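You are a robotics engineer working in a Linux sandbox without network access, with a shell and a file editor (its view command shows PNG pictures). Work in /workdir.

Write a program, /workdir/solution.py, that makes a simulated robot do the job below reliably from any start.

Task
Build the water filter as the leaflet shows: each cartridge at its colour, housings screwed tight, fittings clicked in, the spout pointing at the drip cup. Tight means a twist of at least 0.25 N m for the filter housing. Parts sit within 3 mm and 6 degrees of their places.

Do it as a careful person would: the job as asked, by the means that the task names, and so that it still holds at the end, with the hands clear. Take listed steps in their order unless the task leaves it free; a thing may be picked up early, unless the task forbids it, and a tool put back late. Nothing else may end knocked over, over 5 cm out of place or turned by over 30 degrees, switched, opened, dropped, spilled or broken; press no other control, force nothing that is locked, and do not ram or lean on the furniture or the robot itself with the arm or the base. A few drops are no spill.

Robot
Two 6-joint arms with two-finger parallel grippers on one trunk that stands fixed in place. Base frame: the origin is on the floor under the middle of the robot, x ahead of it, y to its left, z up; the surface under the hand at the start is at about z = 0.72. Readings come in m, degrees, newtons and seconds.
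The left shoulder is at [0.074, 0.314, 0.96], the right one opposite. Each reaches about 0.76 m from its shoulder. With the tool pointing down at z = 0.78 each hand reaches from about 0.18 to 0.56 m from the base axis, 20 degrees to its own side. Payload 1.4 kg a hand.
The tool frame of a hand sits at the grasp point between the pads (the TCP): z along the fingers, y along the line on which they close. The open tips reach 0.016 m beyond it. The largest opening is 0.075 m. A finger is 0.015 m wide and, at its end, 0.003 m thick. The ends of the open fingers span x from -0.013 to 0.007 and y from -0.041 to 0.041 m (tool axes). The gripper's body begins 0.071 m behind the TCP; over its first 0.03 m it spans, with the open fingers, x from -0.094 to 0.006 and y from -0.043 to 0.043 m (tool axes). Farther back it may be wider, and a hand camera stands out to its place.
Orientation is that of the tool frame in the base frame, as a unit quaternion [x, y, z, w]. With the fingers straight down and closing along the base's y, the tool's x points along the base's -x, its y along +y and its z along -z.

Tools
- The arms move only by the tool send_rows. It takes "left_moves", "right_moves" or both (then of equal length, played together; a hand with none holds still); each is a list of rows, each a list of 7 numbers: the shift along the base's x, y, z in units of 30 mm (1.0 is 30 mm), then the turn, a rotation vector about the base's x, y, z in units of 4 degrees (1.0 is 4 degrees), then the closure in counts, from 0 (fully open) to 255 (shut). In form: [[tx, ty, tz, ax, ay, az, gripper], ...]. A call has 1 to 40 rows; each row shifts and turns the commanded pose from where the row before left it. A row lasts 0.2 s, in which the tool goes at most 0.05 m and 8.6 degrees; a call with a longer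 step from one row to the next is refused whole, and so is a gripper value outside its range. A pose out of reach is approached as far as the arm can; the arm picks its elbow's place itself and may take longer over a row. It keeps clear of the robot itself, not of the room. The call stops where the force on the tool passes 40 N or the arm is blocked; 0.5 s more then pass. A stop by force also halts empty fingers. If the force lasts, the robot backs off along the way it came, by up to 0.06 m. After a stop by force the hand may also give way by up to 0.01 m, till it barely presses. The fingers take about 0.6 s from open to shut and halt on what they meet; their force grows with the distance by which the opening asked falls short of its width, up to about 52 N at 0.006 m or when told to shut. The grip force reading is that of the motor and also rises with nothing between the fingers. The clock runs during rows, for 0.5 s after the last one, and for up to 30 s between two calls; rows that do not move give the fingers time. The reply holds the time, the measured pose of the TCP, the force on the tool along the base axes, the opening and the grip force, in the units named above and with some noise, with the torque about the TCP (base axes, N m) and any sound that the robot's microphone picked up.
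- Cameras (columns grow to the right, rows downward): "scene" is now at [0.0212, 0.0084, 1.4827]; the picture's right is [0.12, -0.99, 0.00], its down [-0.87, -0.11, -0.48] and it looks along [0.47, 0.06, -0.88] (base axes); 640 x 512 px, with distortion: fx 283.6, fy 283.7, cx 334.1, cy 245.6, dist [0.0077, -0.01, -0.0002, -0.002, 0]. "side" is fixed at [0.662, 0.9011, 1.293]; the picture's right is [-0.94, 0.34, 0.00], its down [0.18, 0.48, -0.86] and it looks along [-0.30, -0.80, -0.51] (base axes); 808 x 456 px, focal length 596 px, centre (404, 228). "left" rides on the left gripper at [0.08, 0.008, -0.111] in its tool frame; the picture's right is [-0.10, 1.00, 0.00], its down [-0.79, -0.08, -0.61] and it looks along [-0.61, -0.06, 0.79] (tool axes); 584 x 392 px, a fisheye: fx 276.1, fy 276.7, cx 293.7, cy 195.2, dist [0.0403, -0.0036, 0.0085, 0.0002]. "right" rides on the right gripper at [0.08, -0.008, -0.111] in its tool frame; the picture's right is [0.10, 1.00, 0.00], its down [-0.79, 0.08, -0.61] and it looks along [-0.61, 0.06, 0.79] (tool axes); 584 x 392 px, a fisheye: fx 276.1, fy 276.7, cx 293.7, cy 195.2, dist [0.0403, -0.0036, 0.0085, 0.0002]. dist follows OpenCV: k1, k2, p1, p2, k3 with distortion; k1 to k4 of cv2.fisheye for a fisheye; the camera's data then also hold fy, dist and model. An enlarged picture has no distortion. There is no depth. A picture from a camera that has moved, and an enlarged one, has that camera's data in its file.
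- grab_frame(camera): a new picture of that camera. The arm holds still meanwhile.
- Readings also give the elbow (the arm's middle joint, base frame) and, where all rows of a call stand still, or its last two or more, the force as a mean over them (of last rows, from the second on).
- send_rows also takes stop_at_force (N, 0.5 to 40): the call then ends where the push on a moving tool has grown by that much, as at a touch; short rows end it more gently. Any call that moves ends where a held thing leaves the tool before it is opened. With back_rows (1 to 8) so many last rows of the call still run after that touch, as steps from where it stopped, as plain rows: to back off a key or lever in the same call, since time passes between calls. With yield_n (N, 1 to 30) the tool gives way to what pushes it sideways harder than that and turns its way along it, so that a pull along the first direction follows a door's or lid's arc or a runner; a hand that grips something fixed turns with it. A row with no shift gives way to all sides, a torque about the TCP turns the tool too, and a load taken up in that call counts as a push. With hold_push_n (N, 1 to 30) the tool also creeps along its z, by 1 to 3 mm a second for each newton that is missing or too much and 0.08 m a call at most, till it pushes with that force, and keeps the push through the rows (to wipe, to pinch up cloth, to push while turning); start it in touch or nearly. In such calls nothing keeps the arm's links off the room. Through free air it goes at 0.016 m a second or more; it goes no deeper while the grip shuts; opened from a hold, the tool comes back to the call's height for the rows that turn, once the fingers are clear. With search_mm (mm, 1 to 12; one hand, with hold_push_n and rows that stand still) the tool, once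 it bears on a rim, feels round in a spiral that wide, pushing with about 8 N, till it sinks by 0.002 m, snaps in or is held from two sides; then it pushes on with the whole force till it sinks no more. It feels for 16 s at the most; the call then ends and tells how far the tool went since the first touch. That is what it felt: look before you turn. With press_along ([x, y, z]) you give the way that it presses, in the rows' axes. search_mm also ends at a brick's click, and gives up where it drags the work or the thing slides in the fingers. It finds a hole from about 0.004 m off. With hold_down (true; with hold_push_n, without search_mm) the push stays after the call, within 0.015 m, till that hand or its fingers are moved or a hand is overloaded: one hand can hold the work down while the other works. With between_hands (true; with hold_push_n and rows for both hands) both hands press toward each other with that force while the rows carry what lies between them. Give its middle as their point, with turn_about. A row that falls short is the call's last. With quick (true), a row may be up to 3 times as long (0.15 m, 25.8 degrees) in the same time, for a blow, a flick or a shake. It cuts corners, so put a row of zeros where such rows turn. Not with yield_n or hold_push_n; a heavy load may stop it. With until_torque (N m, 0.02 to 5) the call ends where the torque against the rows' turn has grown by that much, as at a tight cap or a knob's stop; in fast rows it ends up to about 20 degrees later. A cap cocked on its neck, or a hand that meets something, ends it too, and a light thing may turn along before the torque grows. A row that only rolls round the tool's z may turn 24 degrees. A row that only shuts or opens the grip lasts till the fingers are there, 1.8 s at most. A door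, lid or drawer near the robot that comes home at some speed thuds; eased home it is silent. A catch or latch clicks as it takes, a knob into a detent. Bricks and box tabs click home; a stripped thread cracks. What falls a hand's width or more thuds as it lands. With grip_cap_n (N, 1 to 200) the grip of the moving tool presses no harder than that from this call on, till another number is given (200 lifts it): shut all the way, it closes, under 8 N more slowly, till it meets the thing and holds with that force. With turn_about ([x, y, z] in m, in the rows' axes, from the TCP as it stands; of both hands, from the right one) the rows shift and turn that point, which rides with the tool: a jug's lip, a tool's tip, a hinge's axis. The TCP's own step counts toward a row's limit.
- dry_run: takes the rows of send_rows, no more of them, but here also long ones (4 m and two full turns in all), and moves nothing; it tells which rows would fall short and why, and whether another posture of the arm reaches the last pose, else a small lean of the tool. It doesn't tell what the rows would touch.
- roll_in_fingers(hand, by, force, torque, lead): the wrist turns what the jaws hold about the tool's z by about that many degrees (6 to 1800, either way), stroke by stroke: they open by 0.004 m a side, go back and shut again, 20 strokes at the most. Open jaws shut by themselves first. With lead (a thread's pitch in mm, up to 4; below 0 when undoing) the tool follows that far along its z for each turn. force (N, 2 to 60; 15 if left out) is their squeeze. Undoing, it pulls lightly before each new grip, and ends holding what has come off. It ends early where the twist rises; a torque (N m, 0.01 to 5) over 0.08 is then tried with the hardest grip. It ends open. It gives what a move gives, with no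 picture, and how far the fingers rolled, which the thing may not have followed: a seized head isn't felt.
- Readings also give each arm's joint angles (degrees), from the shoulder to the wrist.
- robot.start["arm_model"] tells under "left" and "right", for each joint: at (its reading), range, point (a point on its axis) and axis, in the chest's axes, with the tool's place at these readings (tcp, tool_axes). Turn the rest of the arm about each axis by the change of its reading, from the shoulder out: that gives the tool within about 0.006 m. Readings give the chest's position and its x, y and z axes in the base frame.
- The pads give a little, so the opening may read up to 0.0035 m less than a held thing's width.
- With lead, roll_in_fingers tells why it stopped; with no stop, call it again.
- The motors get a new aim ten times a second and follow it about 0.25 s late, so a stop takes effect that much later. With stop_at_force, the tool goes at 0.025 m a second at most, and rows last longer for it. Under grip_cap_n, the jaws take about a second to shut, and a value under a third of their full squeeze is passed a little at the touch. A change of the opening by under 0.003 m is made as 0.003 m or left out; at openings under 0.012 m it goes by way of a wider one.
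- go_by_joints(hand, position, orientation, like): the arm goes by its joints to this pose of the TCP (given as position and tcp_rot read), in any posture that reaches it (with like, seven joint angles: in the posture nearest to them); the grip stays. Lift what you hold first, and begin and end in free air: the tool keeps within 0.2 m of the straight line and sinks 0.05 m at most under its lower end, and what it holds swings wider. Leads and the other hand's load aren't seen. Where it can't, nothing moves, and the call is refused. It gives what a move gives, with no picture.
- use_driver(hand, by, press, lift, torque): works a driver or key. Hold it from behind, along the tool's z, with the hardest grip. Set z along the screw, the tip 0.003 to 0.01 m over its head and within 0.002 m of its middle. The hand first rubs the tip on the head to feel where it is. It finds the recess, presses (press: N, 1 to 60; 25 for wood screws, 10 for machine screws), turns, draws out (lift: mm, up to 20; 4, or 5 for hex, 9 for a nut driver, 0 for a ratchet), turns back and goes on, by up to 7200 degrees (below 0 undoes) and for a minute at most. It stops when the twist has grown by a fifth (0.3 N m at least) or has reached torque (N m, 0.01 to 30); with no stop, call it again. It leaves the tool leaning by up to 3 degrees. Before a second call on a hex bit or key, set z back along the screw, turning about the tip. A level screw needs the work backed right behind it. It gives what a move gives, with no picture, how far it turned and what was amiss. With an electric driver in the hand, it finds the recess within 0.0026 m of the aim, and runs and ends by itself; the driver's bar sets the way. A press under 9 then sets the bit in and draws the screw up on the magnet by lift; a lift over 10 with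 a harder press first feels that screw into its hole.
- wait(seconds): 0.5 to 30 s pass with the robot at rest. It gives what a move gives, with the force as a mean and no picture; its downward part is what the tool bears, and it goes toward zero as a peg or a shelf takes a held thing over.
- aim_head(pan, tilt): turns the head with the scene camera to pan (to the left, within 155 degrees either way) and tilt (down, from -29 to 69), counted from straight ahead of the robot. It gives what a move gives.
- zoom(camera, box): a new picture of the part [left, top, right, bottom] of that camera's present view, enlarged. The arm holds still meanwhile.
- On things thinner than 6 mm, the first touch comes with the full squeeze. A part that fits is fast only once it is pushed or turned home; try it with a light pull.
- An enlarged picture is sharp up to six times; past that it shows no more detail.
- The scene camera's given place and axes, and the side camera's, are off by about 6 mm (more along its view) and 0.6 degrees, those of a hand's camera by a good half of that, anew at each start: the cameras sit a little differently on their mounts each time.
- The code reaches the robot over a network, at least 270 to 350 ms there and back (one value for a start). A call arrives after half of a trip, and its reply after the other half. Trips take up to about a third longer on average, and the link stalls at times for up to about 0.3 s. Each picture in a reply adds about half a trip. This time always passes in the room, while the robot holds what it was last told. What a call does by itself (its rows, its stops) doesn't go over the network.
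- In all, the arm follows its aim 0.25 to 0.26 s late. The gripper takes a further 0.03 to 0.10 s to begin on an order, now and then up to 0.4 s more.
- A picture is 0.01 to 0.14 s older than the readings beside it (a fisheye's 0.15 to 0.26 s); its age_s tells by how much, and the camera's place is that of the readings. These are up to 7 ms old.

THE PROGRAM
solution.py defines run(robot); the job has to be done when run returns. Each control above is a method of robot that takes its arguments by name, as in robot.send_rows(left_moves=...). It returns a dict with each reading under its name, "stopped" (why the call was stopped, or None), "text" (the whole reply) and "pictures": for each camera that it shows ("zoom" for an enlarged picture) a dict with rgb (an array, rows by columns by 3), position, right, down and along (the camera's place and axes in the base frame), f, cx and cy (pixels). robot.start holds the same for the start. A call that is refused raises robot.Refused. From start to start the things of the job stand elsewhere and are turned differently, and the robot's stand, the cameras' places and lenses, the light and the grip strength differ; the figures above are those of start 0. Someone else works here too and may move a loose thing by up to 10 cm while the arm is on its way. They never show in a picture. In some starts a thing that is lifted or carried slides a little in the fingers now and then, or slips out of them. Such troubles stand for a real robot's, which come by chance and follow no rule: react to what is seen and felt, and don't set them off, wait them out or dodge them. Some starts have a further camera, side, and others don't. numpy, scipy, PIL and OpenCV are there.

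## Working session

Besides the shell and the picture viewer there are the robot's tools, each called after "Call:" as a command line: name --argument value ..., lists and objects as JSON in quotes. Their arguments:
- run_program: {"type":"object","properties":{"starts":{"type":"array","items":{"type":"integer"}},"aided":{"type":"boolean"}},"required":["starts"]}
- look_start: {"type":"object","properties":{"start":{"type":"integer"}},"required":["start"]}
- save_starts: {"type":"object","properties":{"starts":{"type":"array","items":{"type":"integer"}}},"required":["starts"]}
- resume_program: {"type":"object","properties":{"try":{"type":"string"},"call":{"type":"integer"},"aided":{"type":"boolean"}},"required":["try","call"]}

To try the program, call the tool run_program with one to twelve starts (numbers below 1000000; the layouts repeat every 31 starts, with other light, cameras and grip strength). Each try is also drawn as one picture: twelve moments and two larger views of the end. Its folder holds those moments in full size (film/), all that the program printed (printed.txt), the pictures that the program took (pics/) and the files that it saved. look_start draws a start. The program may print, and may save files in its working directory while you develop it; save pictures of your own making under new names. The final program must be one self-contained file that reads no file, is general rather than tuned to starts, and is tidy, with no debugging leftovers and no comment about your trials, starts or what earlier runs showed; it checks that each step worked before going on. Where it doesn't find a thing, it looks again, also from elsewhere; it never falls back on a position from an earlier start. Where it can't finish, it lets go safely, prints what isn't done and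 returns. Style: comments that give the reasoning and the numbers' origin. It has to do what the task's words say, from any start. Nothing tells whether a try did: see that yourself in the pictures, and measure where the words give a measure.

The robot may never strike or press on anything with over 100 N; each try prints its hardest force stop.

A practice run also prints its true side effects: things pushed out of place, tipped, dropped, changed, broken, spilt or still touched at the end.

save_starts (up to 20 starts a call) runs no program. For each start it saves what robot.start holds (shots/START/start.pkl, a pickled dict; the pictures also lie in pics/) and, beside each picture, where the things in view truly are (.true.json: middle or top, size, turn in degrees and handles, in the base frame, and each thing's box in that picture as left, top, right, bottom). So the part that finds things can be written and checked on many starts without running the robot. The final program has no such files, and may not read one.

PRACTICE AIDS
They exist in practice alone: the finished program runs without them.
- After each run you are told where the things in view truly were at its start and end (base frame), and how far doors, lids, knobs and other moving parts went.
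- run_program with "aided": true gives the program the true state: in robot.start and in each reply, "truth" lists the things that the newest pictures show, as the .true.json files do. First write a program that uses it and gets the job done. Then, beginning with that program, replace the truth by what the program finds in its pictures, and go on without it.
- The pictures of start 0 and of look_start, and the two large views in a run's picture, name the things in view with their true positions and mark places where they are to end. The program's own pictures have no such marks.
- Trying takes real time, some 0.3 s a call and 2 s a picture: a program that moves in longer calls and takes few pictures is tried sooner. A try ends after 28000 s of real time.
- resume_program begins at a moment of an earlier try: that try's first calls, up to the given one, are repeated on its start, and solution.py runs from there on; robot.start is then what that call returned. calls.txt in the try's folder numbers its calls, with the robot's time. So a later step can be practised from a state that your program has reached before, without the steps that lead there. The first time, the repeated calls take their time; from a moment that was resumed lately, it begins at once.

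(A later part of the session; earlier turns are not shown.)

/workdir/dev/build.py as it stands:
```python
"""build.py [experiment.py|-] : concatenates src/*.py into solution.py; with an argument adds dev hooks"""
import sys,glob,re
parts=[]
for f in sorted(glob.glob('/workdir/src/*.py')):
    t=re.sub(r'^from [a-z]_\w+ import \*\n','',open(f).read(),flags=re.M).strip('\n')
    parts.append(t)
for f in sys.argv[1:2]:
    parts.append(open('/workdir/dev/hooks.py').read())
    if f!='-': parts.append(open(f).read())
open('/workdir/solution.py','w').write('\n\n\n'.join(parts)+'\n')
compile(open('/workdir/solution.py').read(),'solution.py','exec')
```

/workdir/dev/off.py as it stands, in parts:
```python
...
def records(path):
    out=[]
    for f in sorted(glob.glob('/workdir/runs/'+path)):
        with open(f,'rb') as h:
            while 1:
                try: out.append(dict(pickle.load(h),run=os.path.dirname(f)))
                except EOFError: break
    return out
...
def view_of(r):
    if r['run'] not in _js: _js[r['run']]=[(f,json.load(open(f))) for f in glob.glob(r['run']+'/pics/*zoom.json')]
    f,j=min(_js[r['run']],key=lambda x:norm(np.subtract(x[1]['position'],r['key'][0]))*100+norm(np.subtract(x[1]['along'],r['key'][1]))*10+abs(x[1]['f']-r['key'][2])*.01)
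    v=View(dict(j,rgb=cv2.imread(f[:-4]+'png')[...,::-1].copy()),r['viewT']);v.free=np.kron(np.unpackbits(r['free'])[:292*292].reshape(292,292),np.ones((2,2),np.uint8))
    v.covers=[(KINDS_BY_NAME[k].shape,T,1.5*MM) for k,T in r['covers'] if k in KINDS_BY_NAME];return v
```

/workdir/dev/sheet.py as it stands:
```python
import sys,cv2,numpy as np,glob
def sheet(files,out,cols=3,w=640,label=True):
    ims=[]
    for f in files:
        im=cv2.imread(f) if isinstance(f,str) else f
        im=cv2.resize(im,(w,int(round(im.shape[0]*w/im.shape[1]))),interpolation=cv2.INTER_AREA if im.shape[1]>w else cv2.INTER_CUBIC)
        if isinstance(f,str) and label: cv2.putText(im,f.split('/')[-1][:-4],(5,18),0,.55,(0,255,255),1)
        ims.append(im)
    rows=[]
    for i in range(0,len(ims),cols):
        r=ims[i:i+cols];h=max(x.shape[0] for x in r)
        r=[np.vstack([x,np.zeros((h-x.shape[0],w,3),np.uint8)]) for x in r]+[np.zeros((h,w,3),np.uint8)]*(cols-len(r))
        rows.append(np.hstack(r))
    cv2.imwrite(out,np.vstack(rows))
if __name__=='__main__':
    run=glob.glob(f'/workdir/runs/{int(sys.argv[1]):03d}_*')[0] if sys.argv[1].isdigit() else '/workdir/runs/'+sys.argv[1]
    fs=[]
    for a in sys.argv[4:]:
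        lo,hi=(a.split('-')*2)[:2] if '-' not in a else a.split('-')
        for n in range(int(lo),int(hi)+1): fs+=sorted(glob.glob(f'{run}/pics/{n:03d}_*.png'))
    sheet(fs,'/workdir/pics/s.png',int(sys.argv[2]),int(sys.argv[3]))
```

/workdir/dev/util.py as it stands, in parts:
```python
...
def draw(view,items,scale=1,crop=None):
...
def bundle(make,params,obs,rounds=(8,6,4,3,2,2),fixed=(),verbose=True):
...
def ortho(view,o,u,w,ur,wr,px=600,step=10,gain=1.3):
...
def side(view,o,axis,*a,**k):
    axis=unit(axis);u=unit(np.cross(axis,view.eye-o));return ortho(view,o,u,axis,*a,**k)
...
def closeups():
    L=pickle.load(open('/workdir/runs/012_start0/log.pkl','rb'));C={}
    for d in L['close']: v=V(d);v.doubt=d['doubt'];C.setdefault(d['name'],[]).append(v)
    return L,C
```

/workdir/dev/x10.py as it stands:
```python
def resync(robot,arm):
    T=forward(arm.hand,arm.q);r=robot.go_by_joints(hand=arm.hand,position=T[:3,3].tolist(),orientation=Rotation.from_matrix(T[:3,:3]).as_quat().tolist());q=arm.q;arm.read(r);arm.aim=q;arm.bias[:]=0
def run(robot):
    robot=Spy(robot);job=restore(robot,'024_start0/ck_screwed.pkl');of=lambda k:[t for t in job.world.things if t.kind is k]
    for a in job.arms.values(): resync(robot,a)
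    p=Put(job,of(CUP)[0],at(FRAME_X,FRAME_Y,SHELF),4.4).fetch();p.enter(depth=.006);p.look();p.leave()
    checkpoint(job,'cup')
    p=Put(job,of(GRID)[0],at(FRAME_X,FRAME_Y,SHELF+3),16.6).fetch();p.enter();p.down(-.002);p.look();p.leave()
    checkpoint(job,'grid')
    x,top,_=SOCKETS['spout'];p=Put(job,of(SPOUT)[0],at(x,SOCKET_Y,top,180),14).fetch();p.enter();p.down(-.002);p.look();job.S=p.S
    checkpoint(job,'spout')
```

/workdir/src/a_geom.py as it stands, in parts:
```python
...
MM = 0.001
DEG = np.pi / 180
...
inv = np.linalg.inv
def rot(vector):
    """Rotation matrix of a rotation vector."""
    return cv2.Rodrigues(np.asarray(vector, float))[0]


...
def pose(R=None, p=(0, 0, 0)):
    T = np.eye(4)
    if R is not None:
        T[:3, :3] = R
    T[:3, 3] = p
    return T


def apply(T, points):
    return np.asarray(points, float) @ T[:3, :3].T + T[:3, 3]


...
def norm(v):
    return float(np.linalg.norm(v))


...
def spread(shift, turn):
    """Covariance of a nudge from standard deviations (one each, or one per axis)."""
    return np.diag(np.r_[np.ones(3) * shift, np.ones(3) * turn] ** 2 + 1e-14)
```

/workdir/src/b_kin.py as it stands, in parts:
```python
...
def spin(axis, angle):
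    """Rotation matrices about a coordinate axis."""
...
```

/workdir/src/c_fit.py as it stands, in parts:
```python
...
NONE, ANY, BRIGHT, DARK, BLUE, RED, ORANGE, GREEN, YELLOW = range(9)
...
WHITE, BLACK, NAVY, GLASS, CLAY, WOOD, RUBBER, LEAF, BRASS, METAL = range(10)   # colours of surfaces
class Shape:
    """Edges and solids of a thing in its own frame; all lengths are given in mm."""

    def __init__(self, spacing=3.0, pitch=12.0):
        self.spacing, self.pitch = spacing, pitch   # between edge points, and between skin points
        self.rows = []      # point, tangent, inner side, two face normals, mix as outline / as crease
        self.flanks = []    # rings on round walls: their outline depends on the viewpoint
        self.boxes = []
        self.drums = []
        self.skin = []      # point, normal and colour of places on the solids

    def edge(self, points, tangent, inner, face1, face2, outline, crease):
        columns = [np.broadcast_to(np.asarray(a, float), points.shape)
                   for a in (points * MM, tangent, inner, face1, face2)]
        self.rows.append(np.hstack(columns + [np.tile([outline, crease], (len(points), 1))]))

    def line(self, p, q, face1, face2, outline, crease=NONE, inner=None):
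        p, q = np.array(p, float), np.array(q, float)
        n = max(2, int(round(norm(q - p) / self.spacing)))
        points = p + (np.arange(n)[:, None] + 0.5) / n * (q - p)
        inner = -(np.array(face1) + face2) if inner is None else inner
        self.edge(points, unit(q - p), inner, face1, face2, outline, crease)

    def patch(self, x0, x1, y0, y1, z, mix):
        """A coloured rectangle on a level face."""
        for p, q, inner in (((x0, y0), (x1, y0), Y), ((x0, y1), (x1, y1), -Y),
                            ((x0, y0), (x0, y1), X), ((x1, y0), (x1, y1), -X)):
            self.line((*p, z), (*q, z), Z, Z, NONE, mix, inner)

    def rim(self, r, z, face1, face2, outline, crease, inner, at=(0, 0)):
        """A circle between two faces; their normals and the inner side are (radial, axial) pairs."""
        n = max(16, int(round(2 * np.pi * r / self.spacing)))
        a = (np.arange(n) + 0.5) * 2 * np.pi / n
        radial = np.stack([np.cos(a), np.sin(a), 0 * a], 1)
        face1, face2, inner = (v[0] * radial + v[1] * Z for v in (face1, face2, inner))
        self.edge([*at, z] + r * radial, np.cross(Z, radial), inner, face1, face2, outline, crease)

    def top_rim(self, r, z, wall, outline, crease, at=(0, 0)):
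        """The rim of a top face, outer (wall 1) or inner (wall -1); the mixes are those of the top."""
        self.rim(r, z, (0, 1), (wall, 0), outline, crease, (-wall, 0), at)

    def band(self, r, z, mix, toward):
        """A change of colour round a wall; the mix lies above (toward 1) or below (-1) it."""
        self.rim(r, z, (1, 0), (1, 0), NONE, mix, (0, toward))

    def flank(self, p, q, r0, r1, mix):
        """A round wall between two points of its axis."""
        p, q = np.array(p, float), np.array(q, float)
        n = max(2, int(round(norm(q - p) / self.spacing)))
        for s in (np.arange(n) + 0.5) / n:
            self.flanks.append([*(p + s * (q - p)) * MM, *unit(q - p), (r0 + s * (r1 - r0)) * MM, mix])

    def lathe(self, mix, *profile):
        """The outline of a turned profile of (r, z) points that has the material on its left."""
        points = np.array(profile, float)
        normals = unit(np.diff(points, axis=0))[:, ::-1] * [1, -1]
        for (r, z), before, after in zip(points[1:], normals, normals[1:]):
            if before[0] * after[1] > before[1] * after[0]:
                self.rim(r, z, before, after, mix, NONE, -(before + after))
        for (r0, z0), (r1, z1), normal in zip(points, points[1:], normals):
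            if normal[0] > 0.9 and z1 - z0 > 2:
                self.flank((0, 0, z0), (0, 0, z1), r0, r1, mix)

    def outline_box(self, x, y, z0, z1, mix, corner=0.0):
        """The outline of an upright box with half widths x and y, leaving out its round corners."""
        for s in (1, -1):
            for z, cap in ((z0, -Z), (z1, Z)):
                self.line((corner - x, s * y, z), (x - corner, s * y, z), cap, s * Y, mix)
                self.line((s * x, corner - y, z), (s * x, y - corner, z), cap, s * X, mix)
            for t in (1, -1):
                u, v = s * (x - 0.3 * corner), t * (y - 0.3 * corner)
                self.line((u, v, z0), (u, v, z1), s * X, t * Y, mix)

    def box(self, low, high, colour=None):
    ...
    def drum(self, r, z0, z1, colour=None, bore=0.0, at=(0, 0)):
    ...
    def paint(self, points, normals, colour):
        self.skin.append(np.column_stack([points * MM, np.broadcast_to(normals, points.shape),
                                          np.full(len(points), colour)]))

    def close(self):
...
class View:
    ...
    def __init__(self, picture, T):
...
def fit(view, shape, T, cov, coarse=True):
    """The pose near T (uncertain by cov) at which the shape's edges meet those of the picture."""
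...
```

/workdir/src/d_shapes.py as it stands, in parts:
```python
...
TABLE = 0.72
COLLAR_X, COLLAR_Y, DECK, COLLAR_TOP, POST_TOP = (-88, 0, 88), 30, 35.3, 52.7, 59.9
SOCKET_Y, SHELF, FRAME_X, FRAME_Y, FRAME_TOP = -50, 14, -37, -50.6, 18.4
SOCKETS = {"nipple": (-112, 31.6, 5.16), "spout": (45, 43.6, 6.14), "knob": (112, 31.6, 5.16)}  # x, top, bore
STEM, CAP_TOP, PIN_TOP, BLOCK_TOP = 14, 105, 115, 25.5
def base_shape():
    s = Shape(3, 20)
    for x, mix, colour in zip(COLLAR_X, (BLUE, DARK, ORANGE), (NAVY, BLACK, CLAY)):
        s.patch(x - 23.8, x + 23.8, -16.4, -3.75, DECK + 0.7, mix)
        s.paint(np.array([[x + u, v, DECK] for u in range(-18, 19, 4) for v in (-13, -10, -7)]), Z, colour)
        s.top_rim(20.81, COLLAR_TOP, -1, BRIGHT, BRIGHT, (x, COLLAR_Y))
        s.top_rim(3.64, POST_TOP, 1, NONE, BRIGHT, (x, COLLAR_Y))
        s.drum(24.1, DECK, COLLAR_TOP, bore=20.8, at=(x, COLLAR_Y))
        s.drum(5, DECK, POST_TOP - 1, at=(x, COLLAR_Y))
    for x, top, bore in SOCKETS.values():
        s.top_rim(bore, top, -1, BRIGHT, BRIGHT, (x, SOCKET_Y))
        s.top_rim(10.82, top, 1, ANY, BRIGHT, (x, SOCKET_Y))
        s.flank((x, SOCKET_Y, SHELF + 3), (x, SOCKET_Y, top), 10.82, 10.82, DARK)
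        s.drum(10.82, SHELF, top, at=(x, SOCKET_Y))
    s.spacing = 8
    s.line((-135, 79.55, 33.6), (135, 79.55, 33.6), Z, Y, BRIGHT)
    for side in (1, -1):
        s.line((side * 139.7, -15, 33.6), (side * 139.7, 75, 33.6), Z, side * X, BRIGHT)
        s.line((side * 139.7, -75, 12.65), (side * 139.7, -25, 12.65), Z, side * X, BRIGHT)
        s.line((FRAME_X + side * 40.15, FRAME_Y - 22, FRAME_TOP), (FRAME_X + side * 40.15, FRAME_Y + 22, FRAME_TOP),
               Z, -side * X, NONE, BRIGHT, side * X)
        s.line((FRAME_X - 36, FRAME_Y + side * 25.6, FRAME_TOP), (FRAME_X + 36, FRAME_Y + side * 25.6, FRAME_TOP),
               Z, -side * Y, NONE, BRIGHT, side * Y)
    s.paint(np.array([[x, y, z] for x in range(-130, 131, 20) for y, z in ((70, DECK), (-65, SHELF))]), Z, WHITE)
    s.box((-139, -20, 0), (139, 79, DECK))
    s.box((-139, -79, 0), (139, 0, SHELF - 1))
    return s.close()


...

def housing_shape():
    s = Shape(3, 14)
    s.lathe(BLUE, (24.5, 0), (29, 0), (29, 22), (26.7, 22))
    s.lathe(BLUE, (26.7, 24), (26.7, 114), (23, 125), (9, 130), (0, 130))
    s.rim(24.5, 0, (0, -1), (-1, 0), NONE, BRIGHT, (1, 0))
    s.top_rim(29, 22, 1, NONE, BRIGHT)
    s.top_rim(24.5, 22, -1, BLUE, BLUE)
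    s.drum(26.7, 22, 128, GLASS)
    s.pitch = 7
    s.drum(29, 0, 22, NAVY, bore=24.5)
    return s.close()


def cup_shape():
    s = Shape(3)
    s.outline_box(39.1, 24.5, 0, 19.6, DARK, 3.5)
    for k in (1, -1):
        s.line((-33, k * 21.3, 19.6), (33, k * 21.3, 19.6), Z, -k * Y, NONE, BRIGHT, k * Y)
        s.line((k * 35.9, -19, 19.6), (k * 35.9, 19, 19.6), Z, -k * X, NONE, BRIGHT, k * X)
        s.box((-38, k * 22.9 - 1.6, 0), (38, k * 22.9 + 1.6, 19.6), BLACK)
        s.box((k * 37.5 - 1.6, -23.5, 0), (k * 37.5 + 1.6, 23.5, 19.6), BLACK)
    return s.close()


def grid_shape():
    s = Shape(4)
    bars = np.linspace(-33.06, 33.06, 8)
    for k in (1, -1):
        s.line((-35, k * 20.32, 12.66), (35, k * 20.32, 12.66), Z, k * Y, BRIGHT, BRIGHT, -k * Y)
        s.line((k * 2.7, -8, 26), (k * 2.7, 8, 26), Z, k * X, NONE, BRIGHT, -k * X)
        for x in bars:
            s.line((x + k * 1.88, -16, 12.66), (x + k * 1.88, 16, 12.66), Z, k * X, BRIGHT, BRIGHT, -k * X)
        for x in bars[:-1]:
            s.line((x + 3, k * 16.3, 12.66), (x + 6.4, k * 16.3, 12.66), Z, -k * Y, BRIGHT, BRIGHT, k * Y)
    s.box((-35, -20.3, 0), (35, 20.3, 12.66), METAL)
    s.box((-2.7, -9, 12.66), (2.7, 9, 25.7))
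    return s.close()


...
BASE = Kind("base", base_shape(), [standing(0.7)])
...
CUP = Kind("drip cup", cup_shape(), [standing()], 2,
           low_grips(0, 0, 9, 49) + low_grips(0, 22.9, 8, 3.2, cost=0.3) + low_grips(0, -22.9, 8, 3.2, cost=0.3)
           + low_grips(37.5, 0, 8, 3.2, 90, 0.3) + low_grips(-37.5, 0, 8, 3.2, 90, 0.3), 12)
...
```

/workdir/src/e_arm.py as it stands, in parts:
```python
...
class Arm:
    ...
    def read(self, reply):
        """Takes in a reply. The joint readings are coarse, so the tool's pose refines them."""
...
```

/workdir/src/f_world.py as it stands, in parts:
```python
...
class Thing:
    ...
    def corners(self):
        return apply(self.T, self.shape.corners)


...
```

View /workdir/pics/s.png

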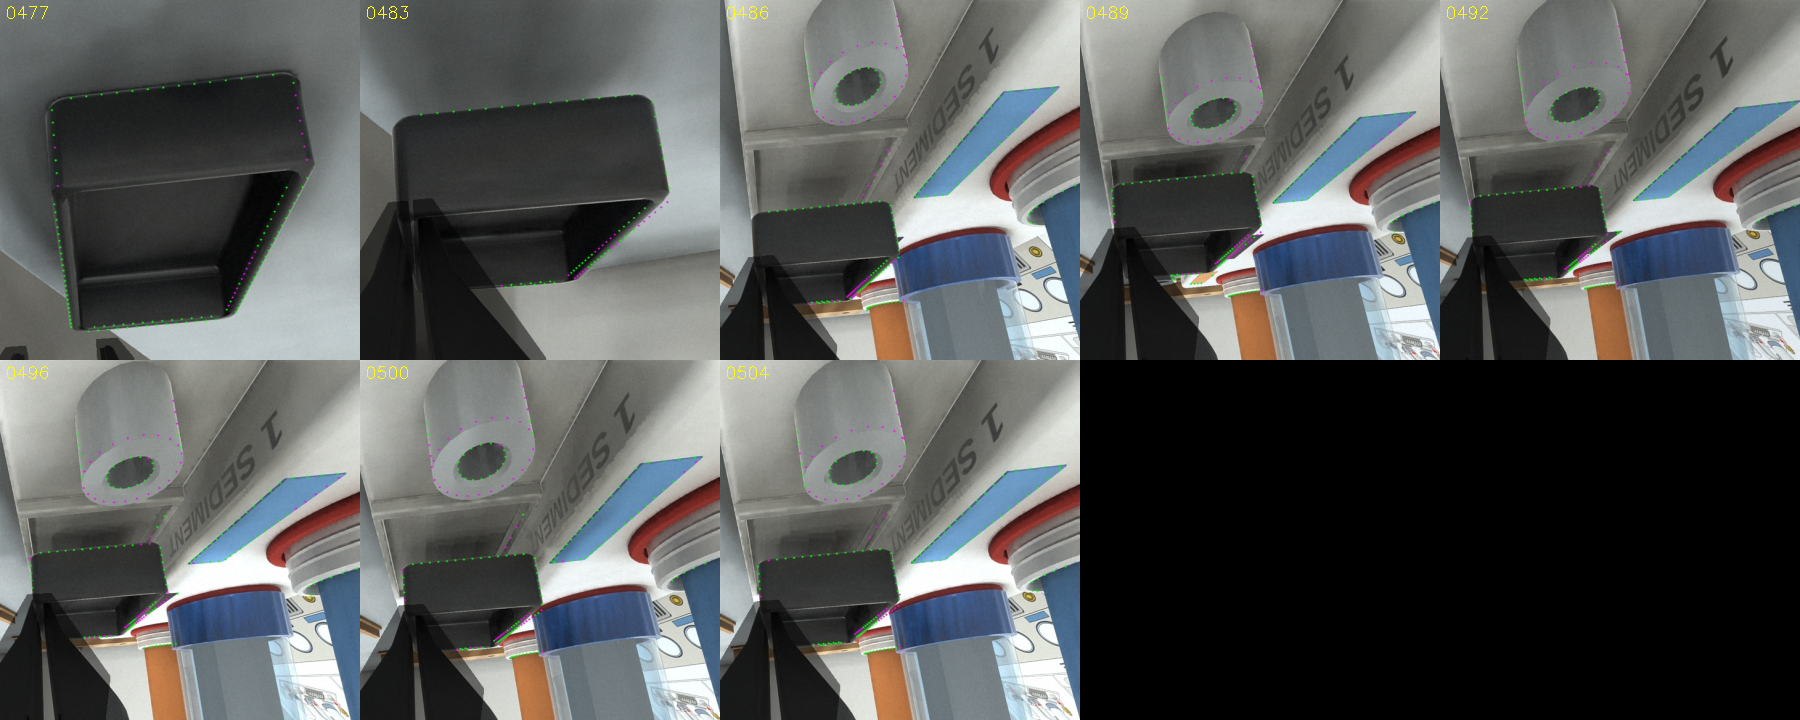

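```bash
cd /workdir && cat > /tmp/a.py <<'EOF'
import sys;sys.path[:0]=['/workdir/dev']
from off import *
import util
R=records('026*/fits.pkl');ims=[]
r=[r for r in R if r['call']==500 and r['kind']=='base'][0];v=view_of(r);T=r['T']
ims.append(util.side(v,apply(T,np.array([-112,-50,0])*MM),T[:3,2],(-20,20),(5,45),500,5))
ims.append(util.ortho(v,apply(T,np.array([-112,-50,31.6])*MM),T[:3,0],T[:3,1],(-20,20),(-20,20),500,5))
ims.append(util.ortho(v,apply(T,np.array([0,0,18.4])*MM),T[:3,0],T[:3,1],(-100,-20),(-90,-10),500,10))
R2=records('020*/fits.pkl')
r=[r for r in R2 if r['call']==327 and r['kind']=='base'][0];v=view_of(r);T=r['T']
ims.append(util.ortho(v,apply(T,np.array([0,0,18.4])*MM),T[:3,0],T[:3,1],(-90,20),(-100,10),500,10))
r=[r for r in R if r['call']==477][0];v=view_of(r);ims.append(cv2.resize((255*(v.rgb[...,::-1]/255.)**.5).astype(np.uint8),(500,500)))
r=[r for r in R if r['call']==483][0];v=view_of(r);ims.append(cv2.resize((255*(v.rgb[...,::-1]/255.)**.5).astype(np.uint8),(500,500)))
sheet(ims,'/workdir/pics/s.png',3,500)
EOF
python3 /tmp/a.py
```

```text
(no output)
```

View /workdir/pics/s.png

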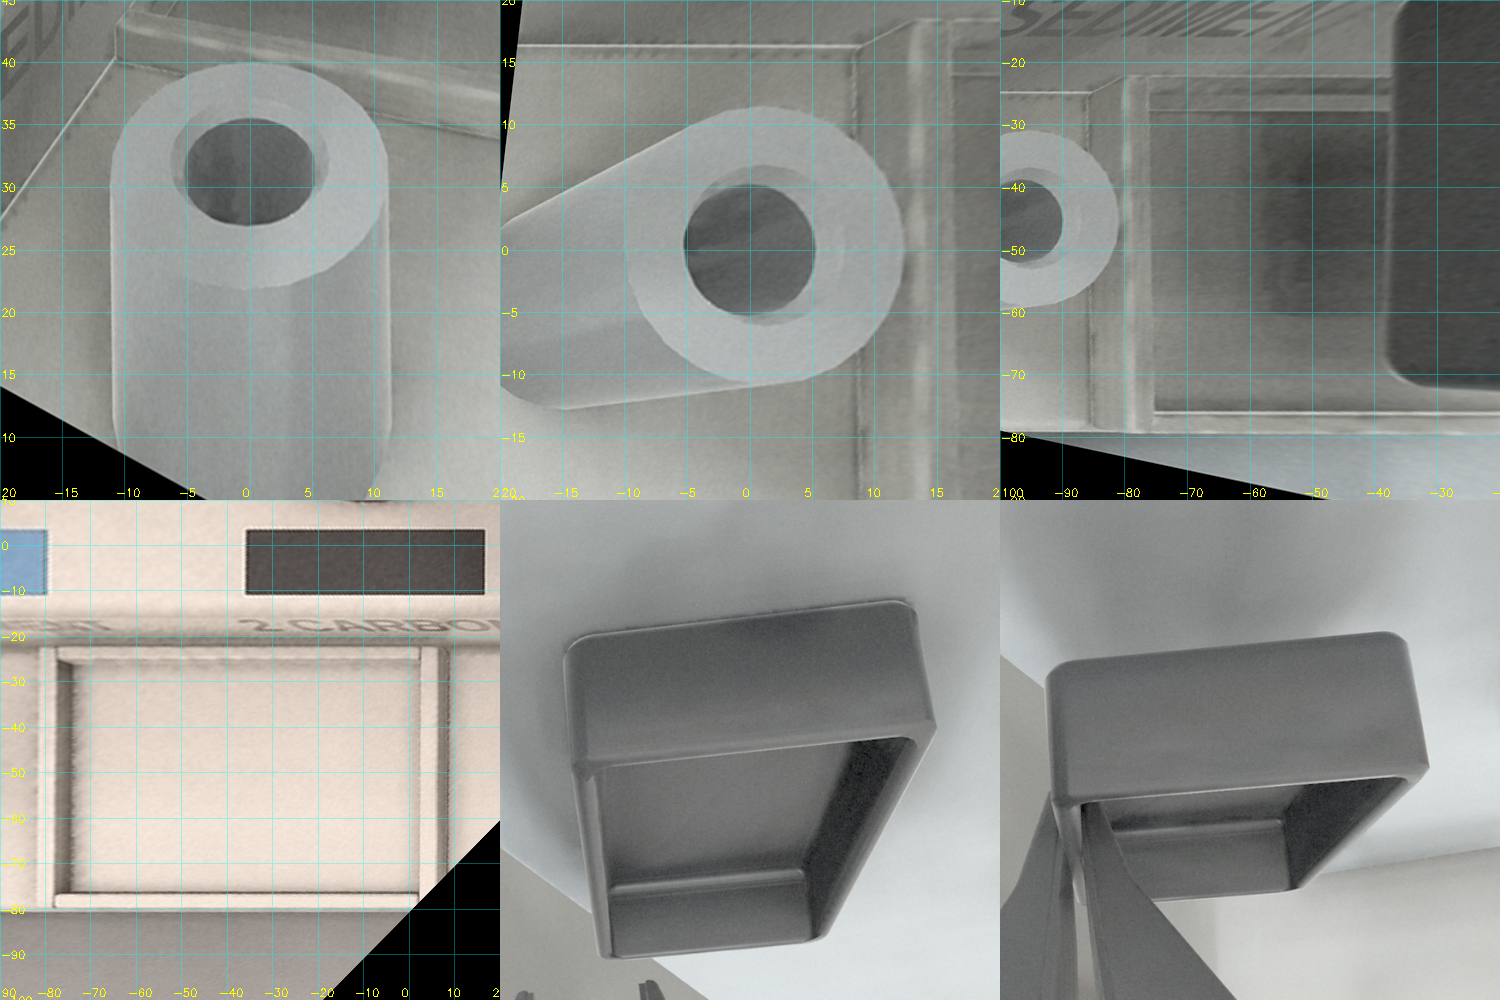

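```bash
cd /workdir && python3 - <<'EOF'
p='src/c_fit.py';s=open(p).read()
a=s.index('    def rim(');b=s.index('    def top_rim(')
s=s[:a]+'''    def rim(self, r, z, face1, face2, outline, crease, inner, at=(0, 0)):
        """A circle between two faces; their normals and the inner side are (radial, axial) pairs.
        With a stretch, its quarters are pulled apart into a rectangle with round corners."""
        n = 4 * max(2, int(round(np.pi / 2 * r / self.spacing)))
        a = (np.arange(n) + 0.5) * 2 * np.pi / n
        radial = np.stack([np.cos(a), np.sin(a), 0 * a], 1)
        centres = np.sign(radial) * self.stretch
        for out in (X, Y, -X, -Y):
            side = np.abs(np.cross(Z, out)) * self.stretch
            count = int(round(2 * norm(side) / self.spacing))
            radial = np.vstack([radial, np.tile(out, (count, 1))])
            centres = np.vstack([centres, out * self.stretch + np.outer(np.linspace(-1, 1, count), side)])
        face1, face2, inner = (v[0] * radial + v[1] * Z for v in (face1, face2, inner))
        self.edge([*at, z] + centres + r * radial, np.cross(Z, radial), inner, face1, face2, outline, crease)

'''+s[b:]
s=s.replace("def __init__(self, spacing=3.0, pitch=12.0):","def __init__(self, spacing=3.0, pitch=12.0, stretch=(0, 0)):")
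s=s.replace("        self.rows = []      # point,","        self.stretch = np.array([*stretch, 0])\n        self.rows = []      # point,")
s=s.replace('''            if normal[0] > 0.9 and z1 - z0 > 2:
                self.flank((0, 0, z0), (0, 0, z1), r0, r1, mix)
''','''            if normal[0] > 0.9 and z1 - z0 > 2 and not self.stretch.any():
                self.flank((0, 0, z0), (0, 0, z1), r0, r1, mix)
            elif normal[0] > 0.9 and z1 - z0 > 2:
                for a in np.arange(15, 360, 30) * DEG:
                    before, out, after = (rot(Z * (a + k * 15 * DEG)) @ X for k in (-1, 0, 1))
                    foot = np.sign(out) * self.stretch + r0 * out
                    self.line(foot + Z * z0, foot + Z * z1, before, after, mix)
''')
open(p,'w').write(s)
EOF
python3 dev/build.py - ; cat > /tmp/a.py <<'EOF'
import sys;sys.path[:0]=['/workdir/dev']
from off import *
import util
R=records('026*/fits.pkl');ims=[]
def cup(p):
    c=p['c'];s=Shape(2.5,stretch=(p['x']-c,p['y']-c));f=p['f'];h=p['h'];t=p['t']
    s.lathe(DARK,(-5,0),(c-f,0),(c-f*.5,f*.134),(c-f*.134,f*.5),(c,f),(c,h-t),(c-t*.3,h-t*.3),(c-t,h),(-5,h))
    for k in (1,-1):
        s.line((-33,k*p['yi'],h-.5),(33,k*p['yi'],h-.5),Z,-k*Y,BRIGHT,BRIGHT,k*Y);s.line((k*p['xi'],-19,h-.5),(k*p['xi'],19,h-.5),Z,-k*X,BRIGHT,BRIGHT,k*X)
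        s.box((-37,k*22.9-1.2,1),(37,k*22.9+1.2,19));s.box((k*37.5-1.2,-22.5,1),(k*37.5+1.2,22.5,19))
    return s.close()
obs=[[view_of(r),r['T'],spread(2*MM,2*DEG)] for r in R if r['kind']=='drip cup']
for o in obs: o[0].covers=[]
obs[0][2]=spread([3*MM,3*MM,.5*MM],[.5*DEG,.5*DEG,3*DEG])
L,C=util.closeups();t=[t for t in L['truth'] if 'cup' in t['name']][0]
print(C.keys())
for v in C[[k for k in C if 'cup' in k][0]]:
    T=pose(spin(2,t['yaw']*DEG),[*t['centre'][:2],TABLE]);f=fit(v,CUP.shape,T,v.doubt+spread(2*MM,DEG));obs.append([v,f.T,spread(2*MM,2*DEG)])
p=util.bundle(cup,dict(x=39,y=24.5,c=3.2,f=3,h=20,t=1,xi=36,yi=21.5),obs,rounds=(10,8,6,4,3,3,2),fixed=('y',))
ims+=[util.draw(o[0],[(cup(p),o[1])],2,1.2) for o in obs[:4]+obs[-4:]]
print([ (inv(r['viewT'])@o[1])[:3,3]/MM for r,o in zip([r for r in R if r['kind']=='drip cup'],obs)])
R=records('02[345]*/fits.pkl')
def hous(p):
    s=Shape(3,14);r=p['r'];b=p['b'];h=p['h']
    s.lathe(BLUE,(24.5,0),(r,0),(r,h),(b,h));s.lathe(BLUE,(b,24),(b,p['z1']),(p['r2'],125),(9,p['top']),(0,p['top']))
    s.rim(24.5,0,(0,-1),(-1,0),NONE,BRIGHT,(1,0));s.top_rim(r,h,1,NONE,BRIGHT);s.top_rim(p['i'],p['hi'],-1,BLUE,BLUE)
    s.drum(26.7,22,128,GLASS);s.drum(28.7,0,21.5,NAVY,bore=24.8);return s.close()
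obs=[[view_of(r),r['T'],spread(2*MM,2*DEG)] for r in R+records('022*/fits.pkl') if r['kind']=='housing']
p=util.bundle(hous,dict(r=29,b=26.7,h=22,z1=114,r2=23,top=130,i=24.5,hi=22),obs,rounds=(8,6,4,3,3,2),fixed=('r',))
ims+=[util.draw(o[0],[(hous(p),o[1])],2,1.1) for o in obs[::7][:4]]
sheet(ims,'/workdir/pics/s.png',4,450)
EOF
python3 /tmp/a.py
```

```text
dict_keys(['grid', 'sed', 'carbon', 'hstand', 'hlie', 'ring', 'leaflet', 'cup', 'rack', 'disc', 'nipple', 'knob', 'spout', 'frame'])
10 0.402 0.18 
8 0.517 0.23 
6 0.735 0.5 
4 0.867 0.77 
3 0.861 0.78 
3 0.864 0.8 
2 0.864 0.79 {'x': 39.04, 'y': 24.5, 'c': 3.92, 'f': 2.69, 'h': 20.57, 't': 1.85, 'xi': 36.62, 'yi': 21.76}
[array([ 26.201, -56.427, 159.371]), array([ 24.741, -23.399, 146.57 ]), array([ 24.711, -23.448, 146.88 ]), array([ 24.824, -23.213, 147.453]), array([ 25.18 , -23.455, 147.559]), array([ 25.049, -23.289, 147.486]), array([ 24.834, -23.184, 147.023]), array([ 24.949, -23.267, 147.203])]
8 0.569 0.42 
6 0.61 0.44 
4 0.656 0.54 
3 0.671 0.5 
3 0.688 0.5 
2 0.704 0.54 {'r': 29, 'b': 27.01, 'h': 22.95, 'z1': 112.33, 'r2': 24.68, 'top': 131.78, 'i': 24.78, 'hi': 21.48}
```

View /workdir/pics/s.png

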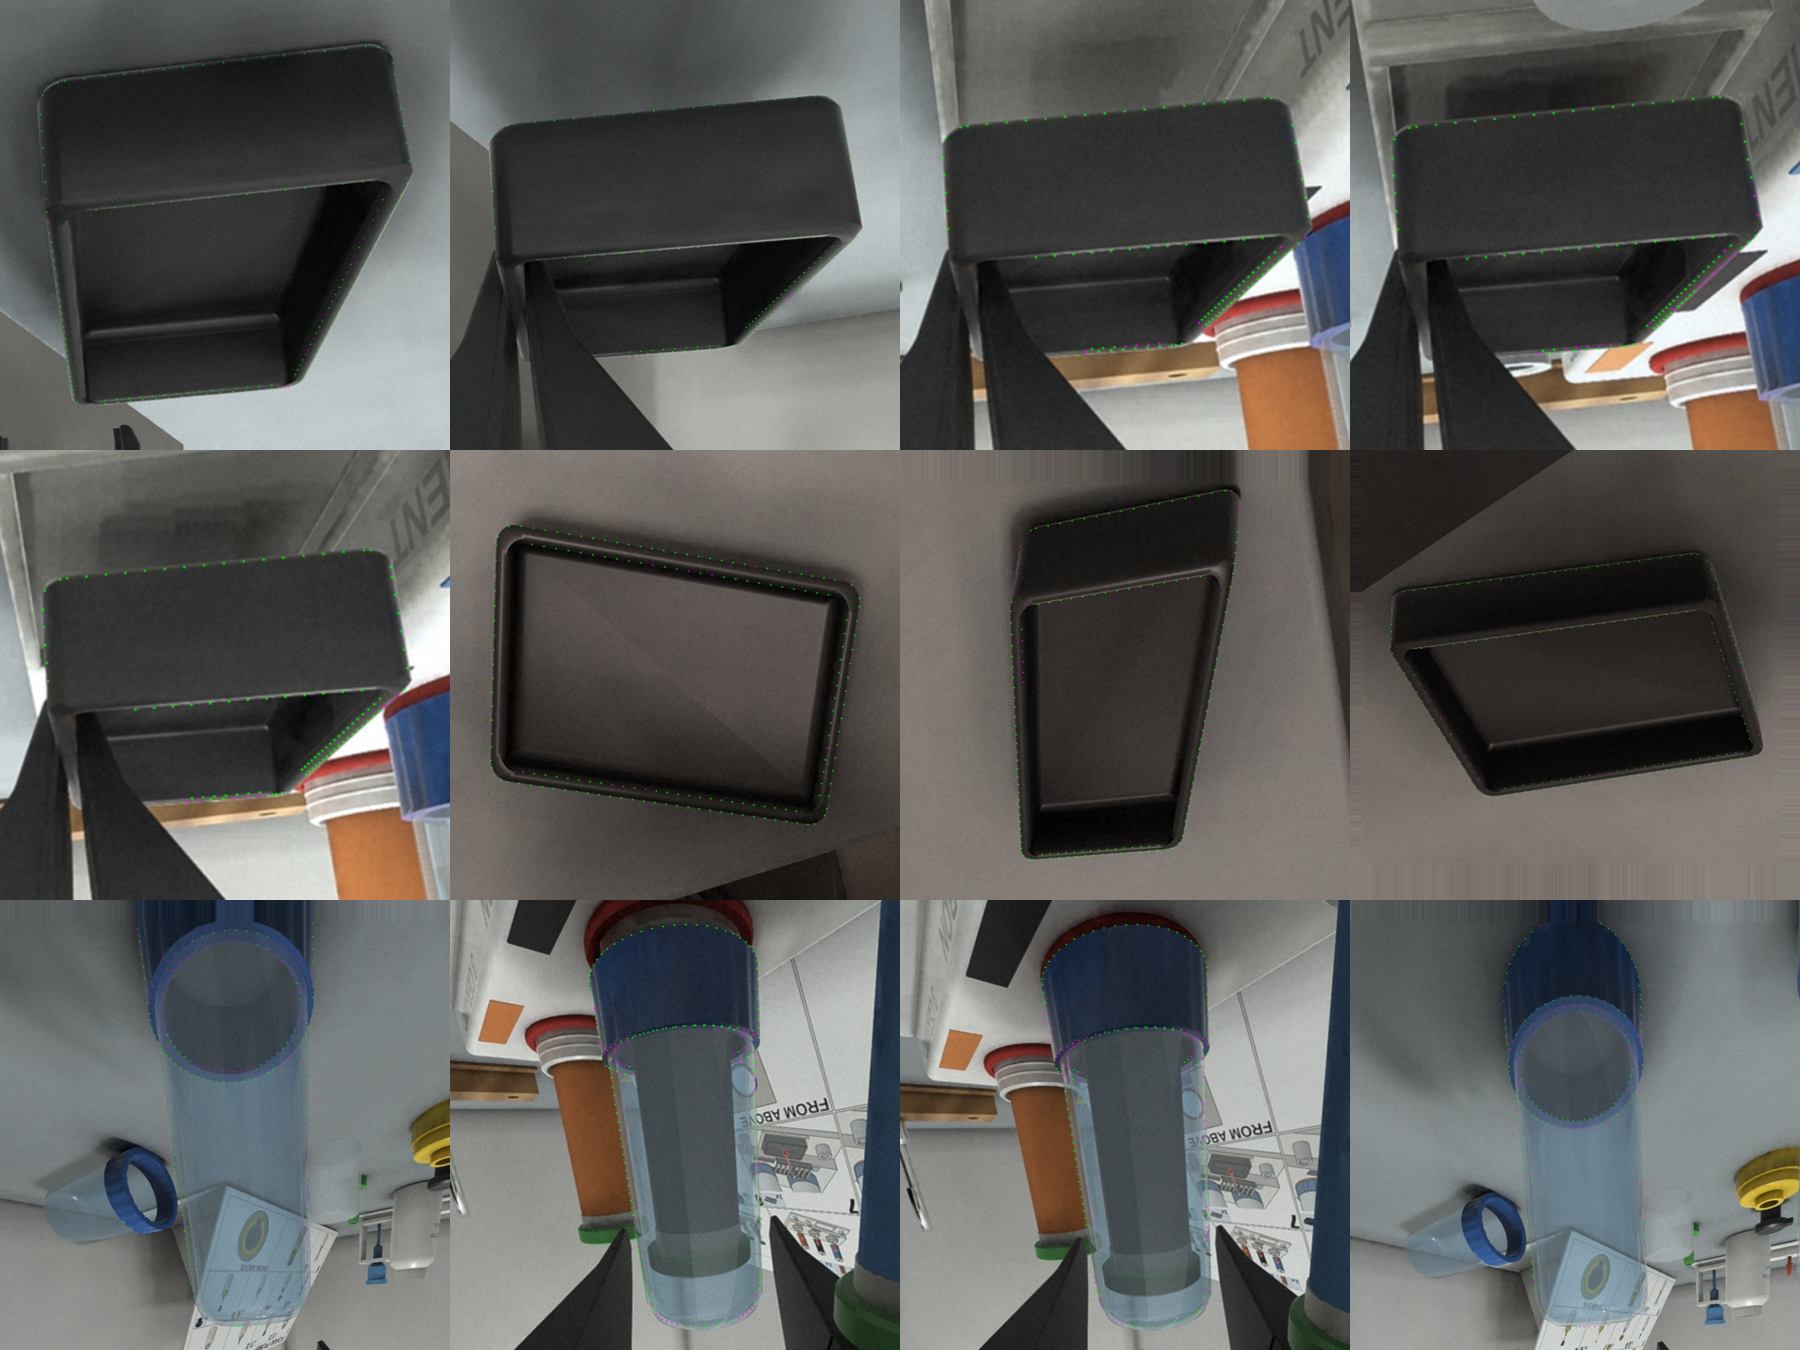

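```bash
cd /workdir && cat > /tmp/a.py <<'EOF'
import sys;sys.path[:0]=['/workdir/dev']
from off import *
import util
ims=[]
R=records('02[345]*/fits.pkl')
def hous(p):
    s=Shape(3,14);r=p['r'];b=p['b'];h=p['h']
    s.lathe(BLUE,(24.5,0),(r,0),(r,h),(b,h));s.lathe(BLUE,(b,24),(b,p['z1']),(p['r3'],119),(p['r2'],125),(p['r4'],129),(0,p['top']))
    s.rim(24.5,0,(0,-1),(-1,0),NONE,BRIGHT,(1,0));s.top_rim(r,h,1,NONE,BRIGHT);s.top_rim(p['i'],p['hi'],-1,BLUE,BLUE)
    s.drum(26.7,22,128,GLASS);s.drum(28.3,0,21.5,NAVY,bore=24.8);return s.close()
obs=[[view_of(r),r['T'],spread(2*MM,2*DEG)] for r in R+records('022*/fits.pkl') if r['kind']=='housing']
p=util.bundle(hous,dict(r=28.6,b=26.7,h=22.6,z1=113,r3=26.2,r2=23.5,r4=17,top=130,i=24.5,hi=22),obs,rounds=(8,6,4,3,3,2),fixed=('b','top'))
def base(p):
    s = Shape(3, 20)
    for x, mix, colour in zip(COLLAR_X, (BLUE, DARK, ORANGE), (NAVY, BLACK, CLAY)):
        s.patch(x - p['lx'], x + p['lx'], p['l0'], p['l1'], p['lz'], mix)
        s.top_rim(p['ci'], p['ct'], -1, BRIGHT, BRIGHT, (x, COLLAR_Y))
        s.top_rim(3.64, POST_TOP, 1, NONE, BRIGHT, (x, COLLAR_Y))
        s.drum(24.1, DECK, COLLAR_TOP, bore=20.8, at=(x, COLLAR_Y));s.drum(5, DECK, POST_TOP - 1, at=(x, COLLAR_Y))
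    for x, top, bore in ((-p['sx'],p['st'],p['sb']),(p['px'],p['pt'],p['pb']),(p['sx'],p['st'],p['sb'])):
        s.top_rim(bore, top-p['ch'], -1, BRIGHT, BRIGHT, (x, p['sy']))
        s.top_rim(p['so'], top, 1, ANY, BRIGHT, (x, p['sy']))
        s.flank((x, p['sy'], 17), (x, p['sy'], 30), p['so'], p['so'], DARK)
        s.drum(10.6, SHELF, top-p['ch'], at=(x, p['sy']))
    s.spacing = 5
    s.line((-135, p['by'], p['bz']), (135, p['by'], p['bz']), Z, Y, BRIGHT)
    s.line((-135, -p['fy'], p['sz']), (135, -p['fy'], p['sz']), Z, -Y, BRIGHT)
    for side in (1, -1):
        s.line((side * p['bx'], -15, p['bz']), (side * p['bx'], 75, p['bz']), Z, side * X, BRIGHT)
        s.line((side * p['bx'], -75, p['sz']), (side * p['bx'], -25, p['sz']), Z, side * X, BRIGHT)
        s.line((p['FX'] + side * p['fw'], p['FY'] - 22, p['ft']), (p['FX'] + side * p['fw'], p['FY'] + 22, p['ft']),Z, -side * X, BRIGHT, BRIGHT, side * X)
        s.line((p['FX'] - 36, p['FY'] + side * p['fh'], p['ft']), (p['FX'] + 36, p['FY'] + side * p['fh'], p['ft']),Z, -side * Y, BRIGHT, BRIGHT, side * Y)
    s.box((-139, -20, 0), (139, 79, DECK));s.box((-139, -79, 0), (139, 0, SHELF - 1))
    return s.close()
R=[r for r in records('01[67]*/fits.pkl')+records('02[0-6]*/fits.pkl') if r['kind']=='base' and r['sup']>.6 and abs(np.linalg.det(r['T'])-1)<1e-4];R=R[::2];print(len(R))
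obs=[[view_of(r),r['T'],spread(2*MM,.6*DEG)] for r in R]
L=pickle.load(open('/workdir/runs/012_start0/log.pkl','rb'));L,C=util.closeups();t=L['truth'][0]
for v in C['frame']:
    T=pose(spin(2,t['yaw']*DEG),[*t['centre'][:2],TABLE]);f=fit(v,BASE.shape,T,v.doubt+spread(2*MM,DEG));obs.append([v,f.T,spread(2*MM,2*DEG)])
P=dict(lx=23.8,l0=-16.4,l1=-3.75,lz=36,ci=20.81,ct=52.7,sx=112,st=32.8,sb=5.16,px=45,pt=44.8,pb=6.14,ch=1.2,sy=-50,so=11,by=79.55,bz=33.6,fy=79.6,sz=12.65,bx=139.7,FX=-37,FY=-50.6,fw=40.15,fh=25.6,ft=18.4)
p=util.bundle(base,P,obs,rounds=(4,3,3,2,2),fixed=('lz','l0'))
ims+=[util.draw(o[0],[(base(p),o[1])],1) for o in obs[::9][:8]]
sheet(ims,'/workdir/pics/s.png',4,450)
EOF
python3 /tmp/a.py
```

```text
8 0.618 0.44 
6 0.637 0.51 
4 0.681 0.55 
3 0.694 0.51 
3 0.713 0.57 
2 0.737 0.61 {'r': 28.64, 'b': 26.7, 'h': 22.75, 'z1': 109.21, 'r3': 26.19, 'r2': 23.17, 'r4': 16.98, 'top': 130, 'i': 24.86, 'hi': 21.33}
33
4 0.832 0.45 
3 0.927 0.76 
3 0.939 0.79 
2 0.945 0.8 {'lx': 24.0, 'l0': -16.4, 'l1': -3.28, 'lz': 36, 'ci': 20.95, 'ct': 52.87, 'sx': 112.0, 'st': 32.04, 'sb': 5.24, 'px': 44.99, 'pt': 44.07, 'pb': 6.22, 'ch': 0.96, 'sy': -49.84, 'so': 10.9, 'by': 79.63, 'bz': 33.99, 'fy': 79.68, 'sz': 12.88, 'bx': 139.52, 'FX': -37.04, 'FY': -50.53, 'fw': 40.09, 'fh': 25.68, 'ft': 18.63}
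2 0.941 0.73 {'lx': 24.0, 'l0': -16.4, 'l1': -3.28, 'lz': 36, 'ci': 20.95, 'ct': 52.88, 'sx': 112.01, 'st': 32.04, 'sb': 5.24, 'px': 45.01, 'pt': 44.08, 'pb': 6.23, 'ch': 0.97, 'sy': -49.85, 'so': 10.9, 'by': 79.62, 'bz': 34.0, 'fy': 79.68, 'sz': 12.89, 'bx': 139.52, 'FX': -37.03, 'FY': -50.55, 'fw': 40.09, 'fh': 25.69, 'ft': 18.63}
```

```bash
cd /workdir && python3 - <<'EOF'
p='src/d_shapes.py';s=open(p).read()
s=s.replace("30, 35.3, 52.7, 59.9","30, 35.3, 52.9, 59.9").replace("-50, 14, -37, -50.6, 18.4","-49.9, 13.5, -37, -50.55, 18.6")
s=s.replace('(-112, 31.6, 5.16), "spout": (45, 43.6, 6.14), "knob": (112, 31.6, 5.16)','(-112, 32.05, 5.25), "spout": (45, 44.05, 6.25), "knob": (112, 32.05, 5.25)')
s=s.replace("x - 23.8, x + 23.8, -16.4, -3.75","x - 24, x + 24, -16.4, -3.3").replace("s.top_rim(20.81,","s.top_rim(20.95,")
s=s.replace("s.top_rim(bore, top, -1, BRIGHT","s.top_rim(bore, top - 1, -1, BRIGHT").replace("s.top_rim(10.82, top","s.top_rim(10.9, top").replace("10.82, 10.82, DARK","10.9, 10.9, DARK").replace("s.drum(10.82, SHELF, top,","s.drum(10.9, SHELF, top - 1,")
a=s.index("    s.spacing = 8\n");b=s.index("    s.paint(np.array([[x, y, z] for x in range(-130")
s=s[:a]+'''    s.spacing = 6
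    s.line((-135, 79.6, 34), (135, 79.6, 34), Z, Y, BRIGHT)
    s.line((-135, -79.7, 12.9), (135, -79.7, 12.9), Z, -Y, BRIGHT)
    middle = np.array([FRAME_X, FRAME_Y, FRAME_TOP])
    for k in (1, -1):
        s.line((k * 139.5, -15, 34), (k * 139.5, 75, 34), Z, k * X, BRIGHT)
        s.line((k * 139.5, -75, 12.9), (k * 139.5, -25, 12.9), Z, k * X, BRIGHT)
        s.line(middle + (k * 40.1, -22, 0), middle + (k * 40.1, 22, 0), Z, -k * X, BRIGHT, BRIGHT, k * X)
        s.line(middle + (-36, k * 25.7, 0), middle + (36, k * 25.7, 0), Z, -k * Y, BRIGHT, BRIGHT, k * Y)
'''+s[b:]
a=s.index("def housing_shape");b=s.index("def grid_shape")
s=s[:a]+'''def housing_shape():
    s = Shape(3, 14)
    s.lathe(BLUE, (24.8, 0), (28.65, 0), (28.65, 22.7), (26.7, 22.7))
    s.lathe(BLUE, (26.7, 24), (26.7, 110), (26.2, 119), (23.2, 125), (17, 129), (0, 130))
    s.rim(24.8, 0, (0, -1), (-1, 0), NONE, BRIGHT, (1, 0))
    s.top_rim(28.65, 22.7, 1, NONE, BRIGHT)
    s.top_rim(24.85, 21.4, -1, BLUE, BLUE)
    s.drum(26.7, 22, 129, GLASS)
    s.pitch = 7
    s.drum(28.6, 0, 21.8, NAVY, bore=24.8)
    return s.close()


def cup_shape():
    s = Shape(2.5, stretch=(35.1, 20.6))
    s.lathe(DARK, (-5, 0), (1.2, 0), (2.55, .36), (3.55, 1.35), (3.9, 2.7), (3.9, 18.7), (3.35, 20), (2.05, 20.55),
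            (-5, 20.55))
    for k in (1, -1):
        s.line((-33, k * 21.75, 20.05), (33, k * 21.75, 20.05), Z, -k * Y, BRIGHT, BRIGHT, k * Y)
        s.line((k * 36.6, -19, 20.05), (k * 36.6, 19, 20.05), Z, -k * X, BRIGHT, BRIGHT, k * X)
        s.box((-37, k * 23 - 1.4, 1), (37, k * 23 + 1.4, 19.5), BLACK)
        s.box((k * 37.6 - 1.4, -22.5, 1), (k * 37.6 + 1.4, 22.5, 19.5), BLACK)
    return s.close()


'''+s[b:]
s=s.replace('''    def outline_box''','''    def outline_box''')
open(p,'w').write(s)
EOF
python3 dev/build.py dev/x10.py
```

```text
(no output)
```

Call:
resume_program --try "024_start0" --call 471

```text
start 0: the program crashed; ended at 1048 s after 80 calls; force stops 0; side effects: filter spout is still touched; picture: runs/027_start0/film.png
truly, at the start (base frame, m): water filter base middle [0.483, 0.079, 0.75], turned -94.0 degrees; seal ring middle [0.312, 0.158, 0.734], turned -81.0 degrees; sediment cartridge middle [0.304, 0.233, 0.777], turned 176.0 degrees; spacer disc middle [0.322, -0.364, 0.725], turned -51.0 degrees; seal ring middle [0.326, 0.071, 0.734], turned -81.0 degrees; carbon cartridge middle [0.484, 0.269, 0.777], turned -87.0 degrees; spacer disc middle [0.408, -0.328, 0.725], turned 30.0 degrees; seal ring middle [0.339, -0.015, 0.734], turned -81.0 degrees; ceramic cartridge middle [0.578, 0.317, 0.777], turned 89.0 degrees; spacer disc middle [0.502, -0.12, 0.725], turned 43.0 degrees; drip cup middle [0.264, -0.138, 0.73], turned -113.0 degrees; drip grid middle [0.282, 0.417, 0.733], turned 81.0 degrees; filter housing middle [0.355, 0.361, 0.785], turned -84.0 degrees; filter housing middle [0.463, 0.343, 0.785], turned -71.0 degrees; filter housing middle [0.663, 0.407, 0.748], turned -4.0 degrees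; inlet nipple middle [0.606, -0.161, 0.73], turned 82.0 degrees
truly, at the end (base frame, m): water filter base middle [0.48, 0.078, 0.75], turned -96.0 degrees; seal ring middle [0.519, 0.162, 0.758], turned 167.0 degrees; sediment cartridge middle [0.519, 0.163, 0.813], turned 145.0 degrees; spacer disc middle [0.5, -0.013, 0.866], turned 100.0 degrees; seal ring middle [0.51, 0.074, 0.758], turned -29.0 degrees; carbon cartridge middle [0.51, 0.075, 0.813], turned -116.0 degrees; spacer disc middle [0.51, 0.074, 0.866], turned 45.0 degrees; seal ring middle [0.501, -0.013, 0.758], turned -162.0 degrees; ceramic cartridge middle [0.501, -0.013, 0.813], turned 25.0 degrees; spacer disc middle [0.519, 0.163, 0.866], turned 98.0 degrees; drip cup middle [0.434, 0.119, 0.744], turned -96.0 degrees; drip grid middle [0.435, 0.12, 0.751], turned 84.0 degrees; filter housing middle [0.355, 0.361, 0.785], turned -84.0 degrees; filter housing middle [0.51, 0.075, 0.825], turned -143.0 degrees; filter housing middle [0.663, 0.407, 0.748], turned -4.0 degrees; inlet nipple middle [0.606, -0.161, 0.73], turned 82.0 degrees
checkpoint cup call 493
checkpoint grid call 514
Traceback (most recent call last):
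  File "solution.py", line 1550, in run
    x,top,_=SOCKETS['spout'];p=Put(job,of(SPOUT)[0],at(x,SOCKET_Y,top,180),14).fetch();p.enter();p.down(-.002);p.look();job.S=p.S
                                                                                       ~~~~~~~^^
  File "solution.py", line 1534, in enter
    raise Trouble('stuck')
<run_path>.Trouble: stuck
```

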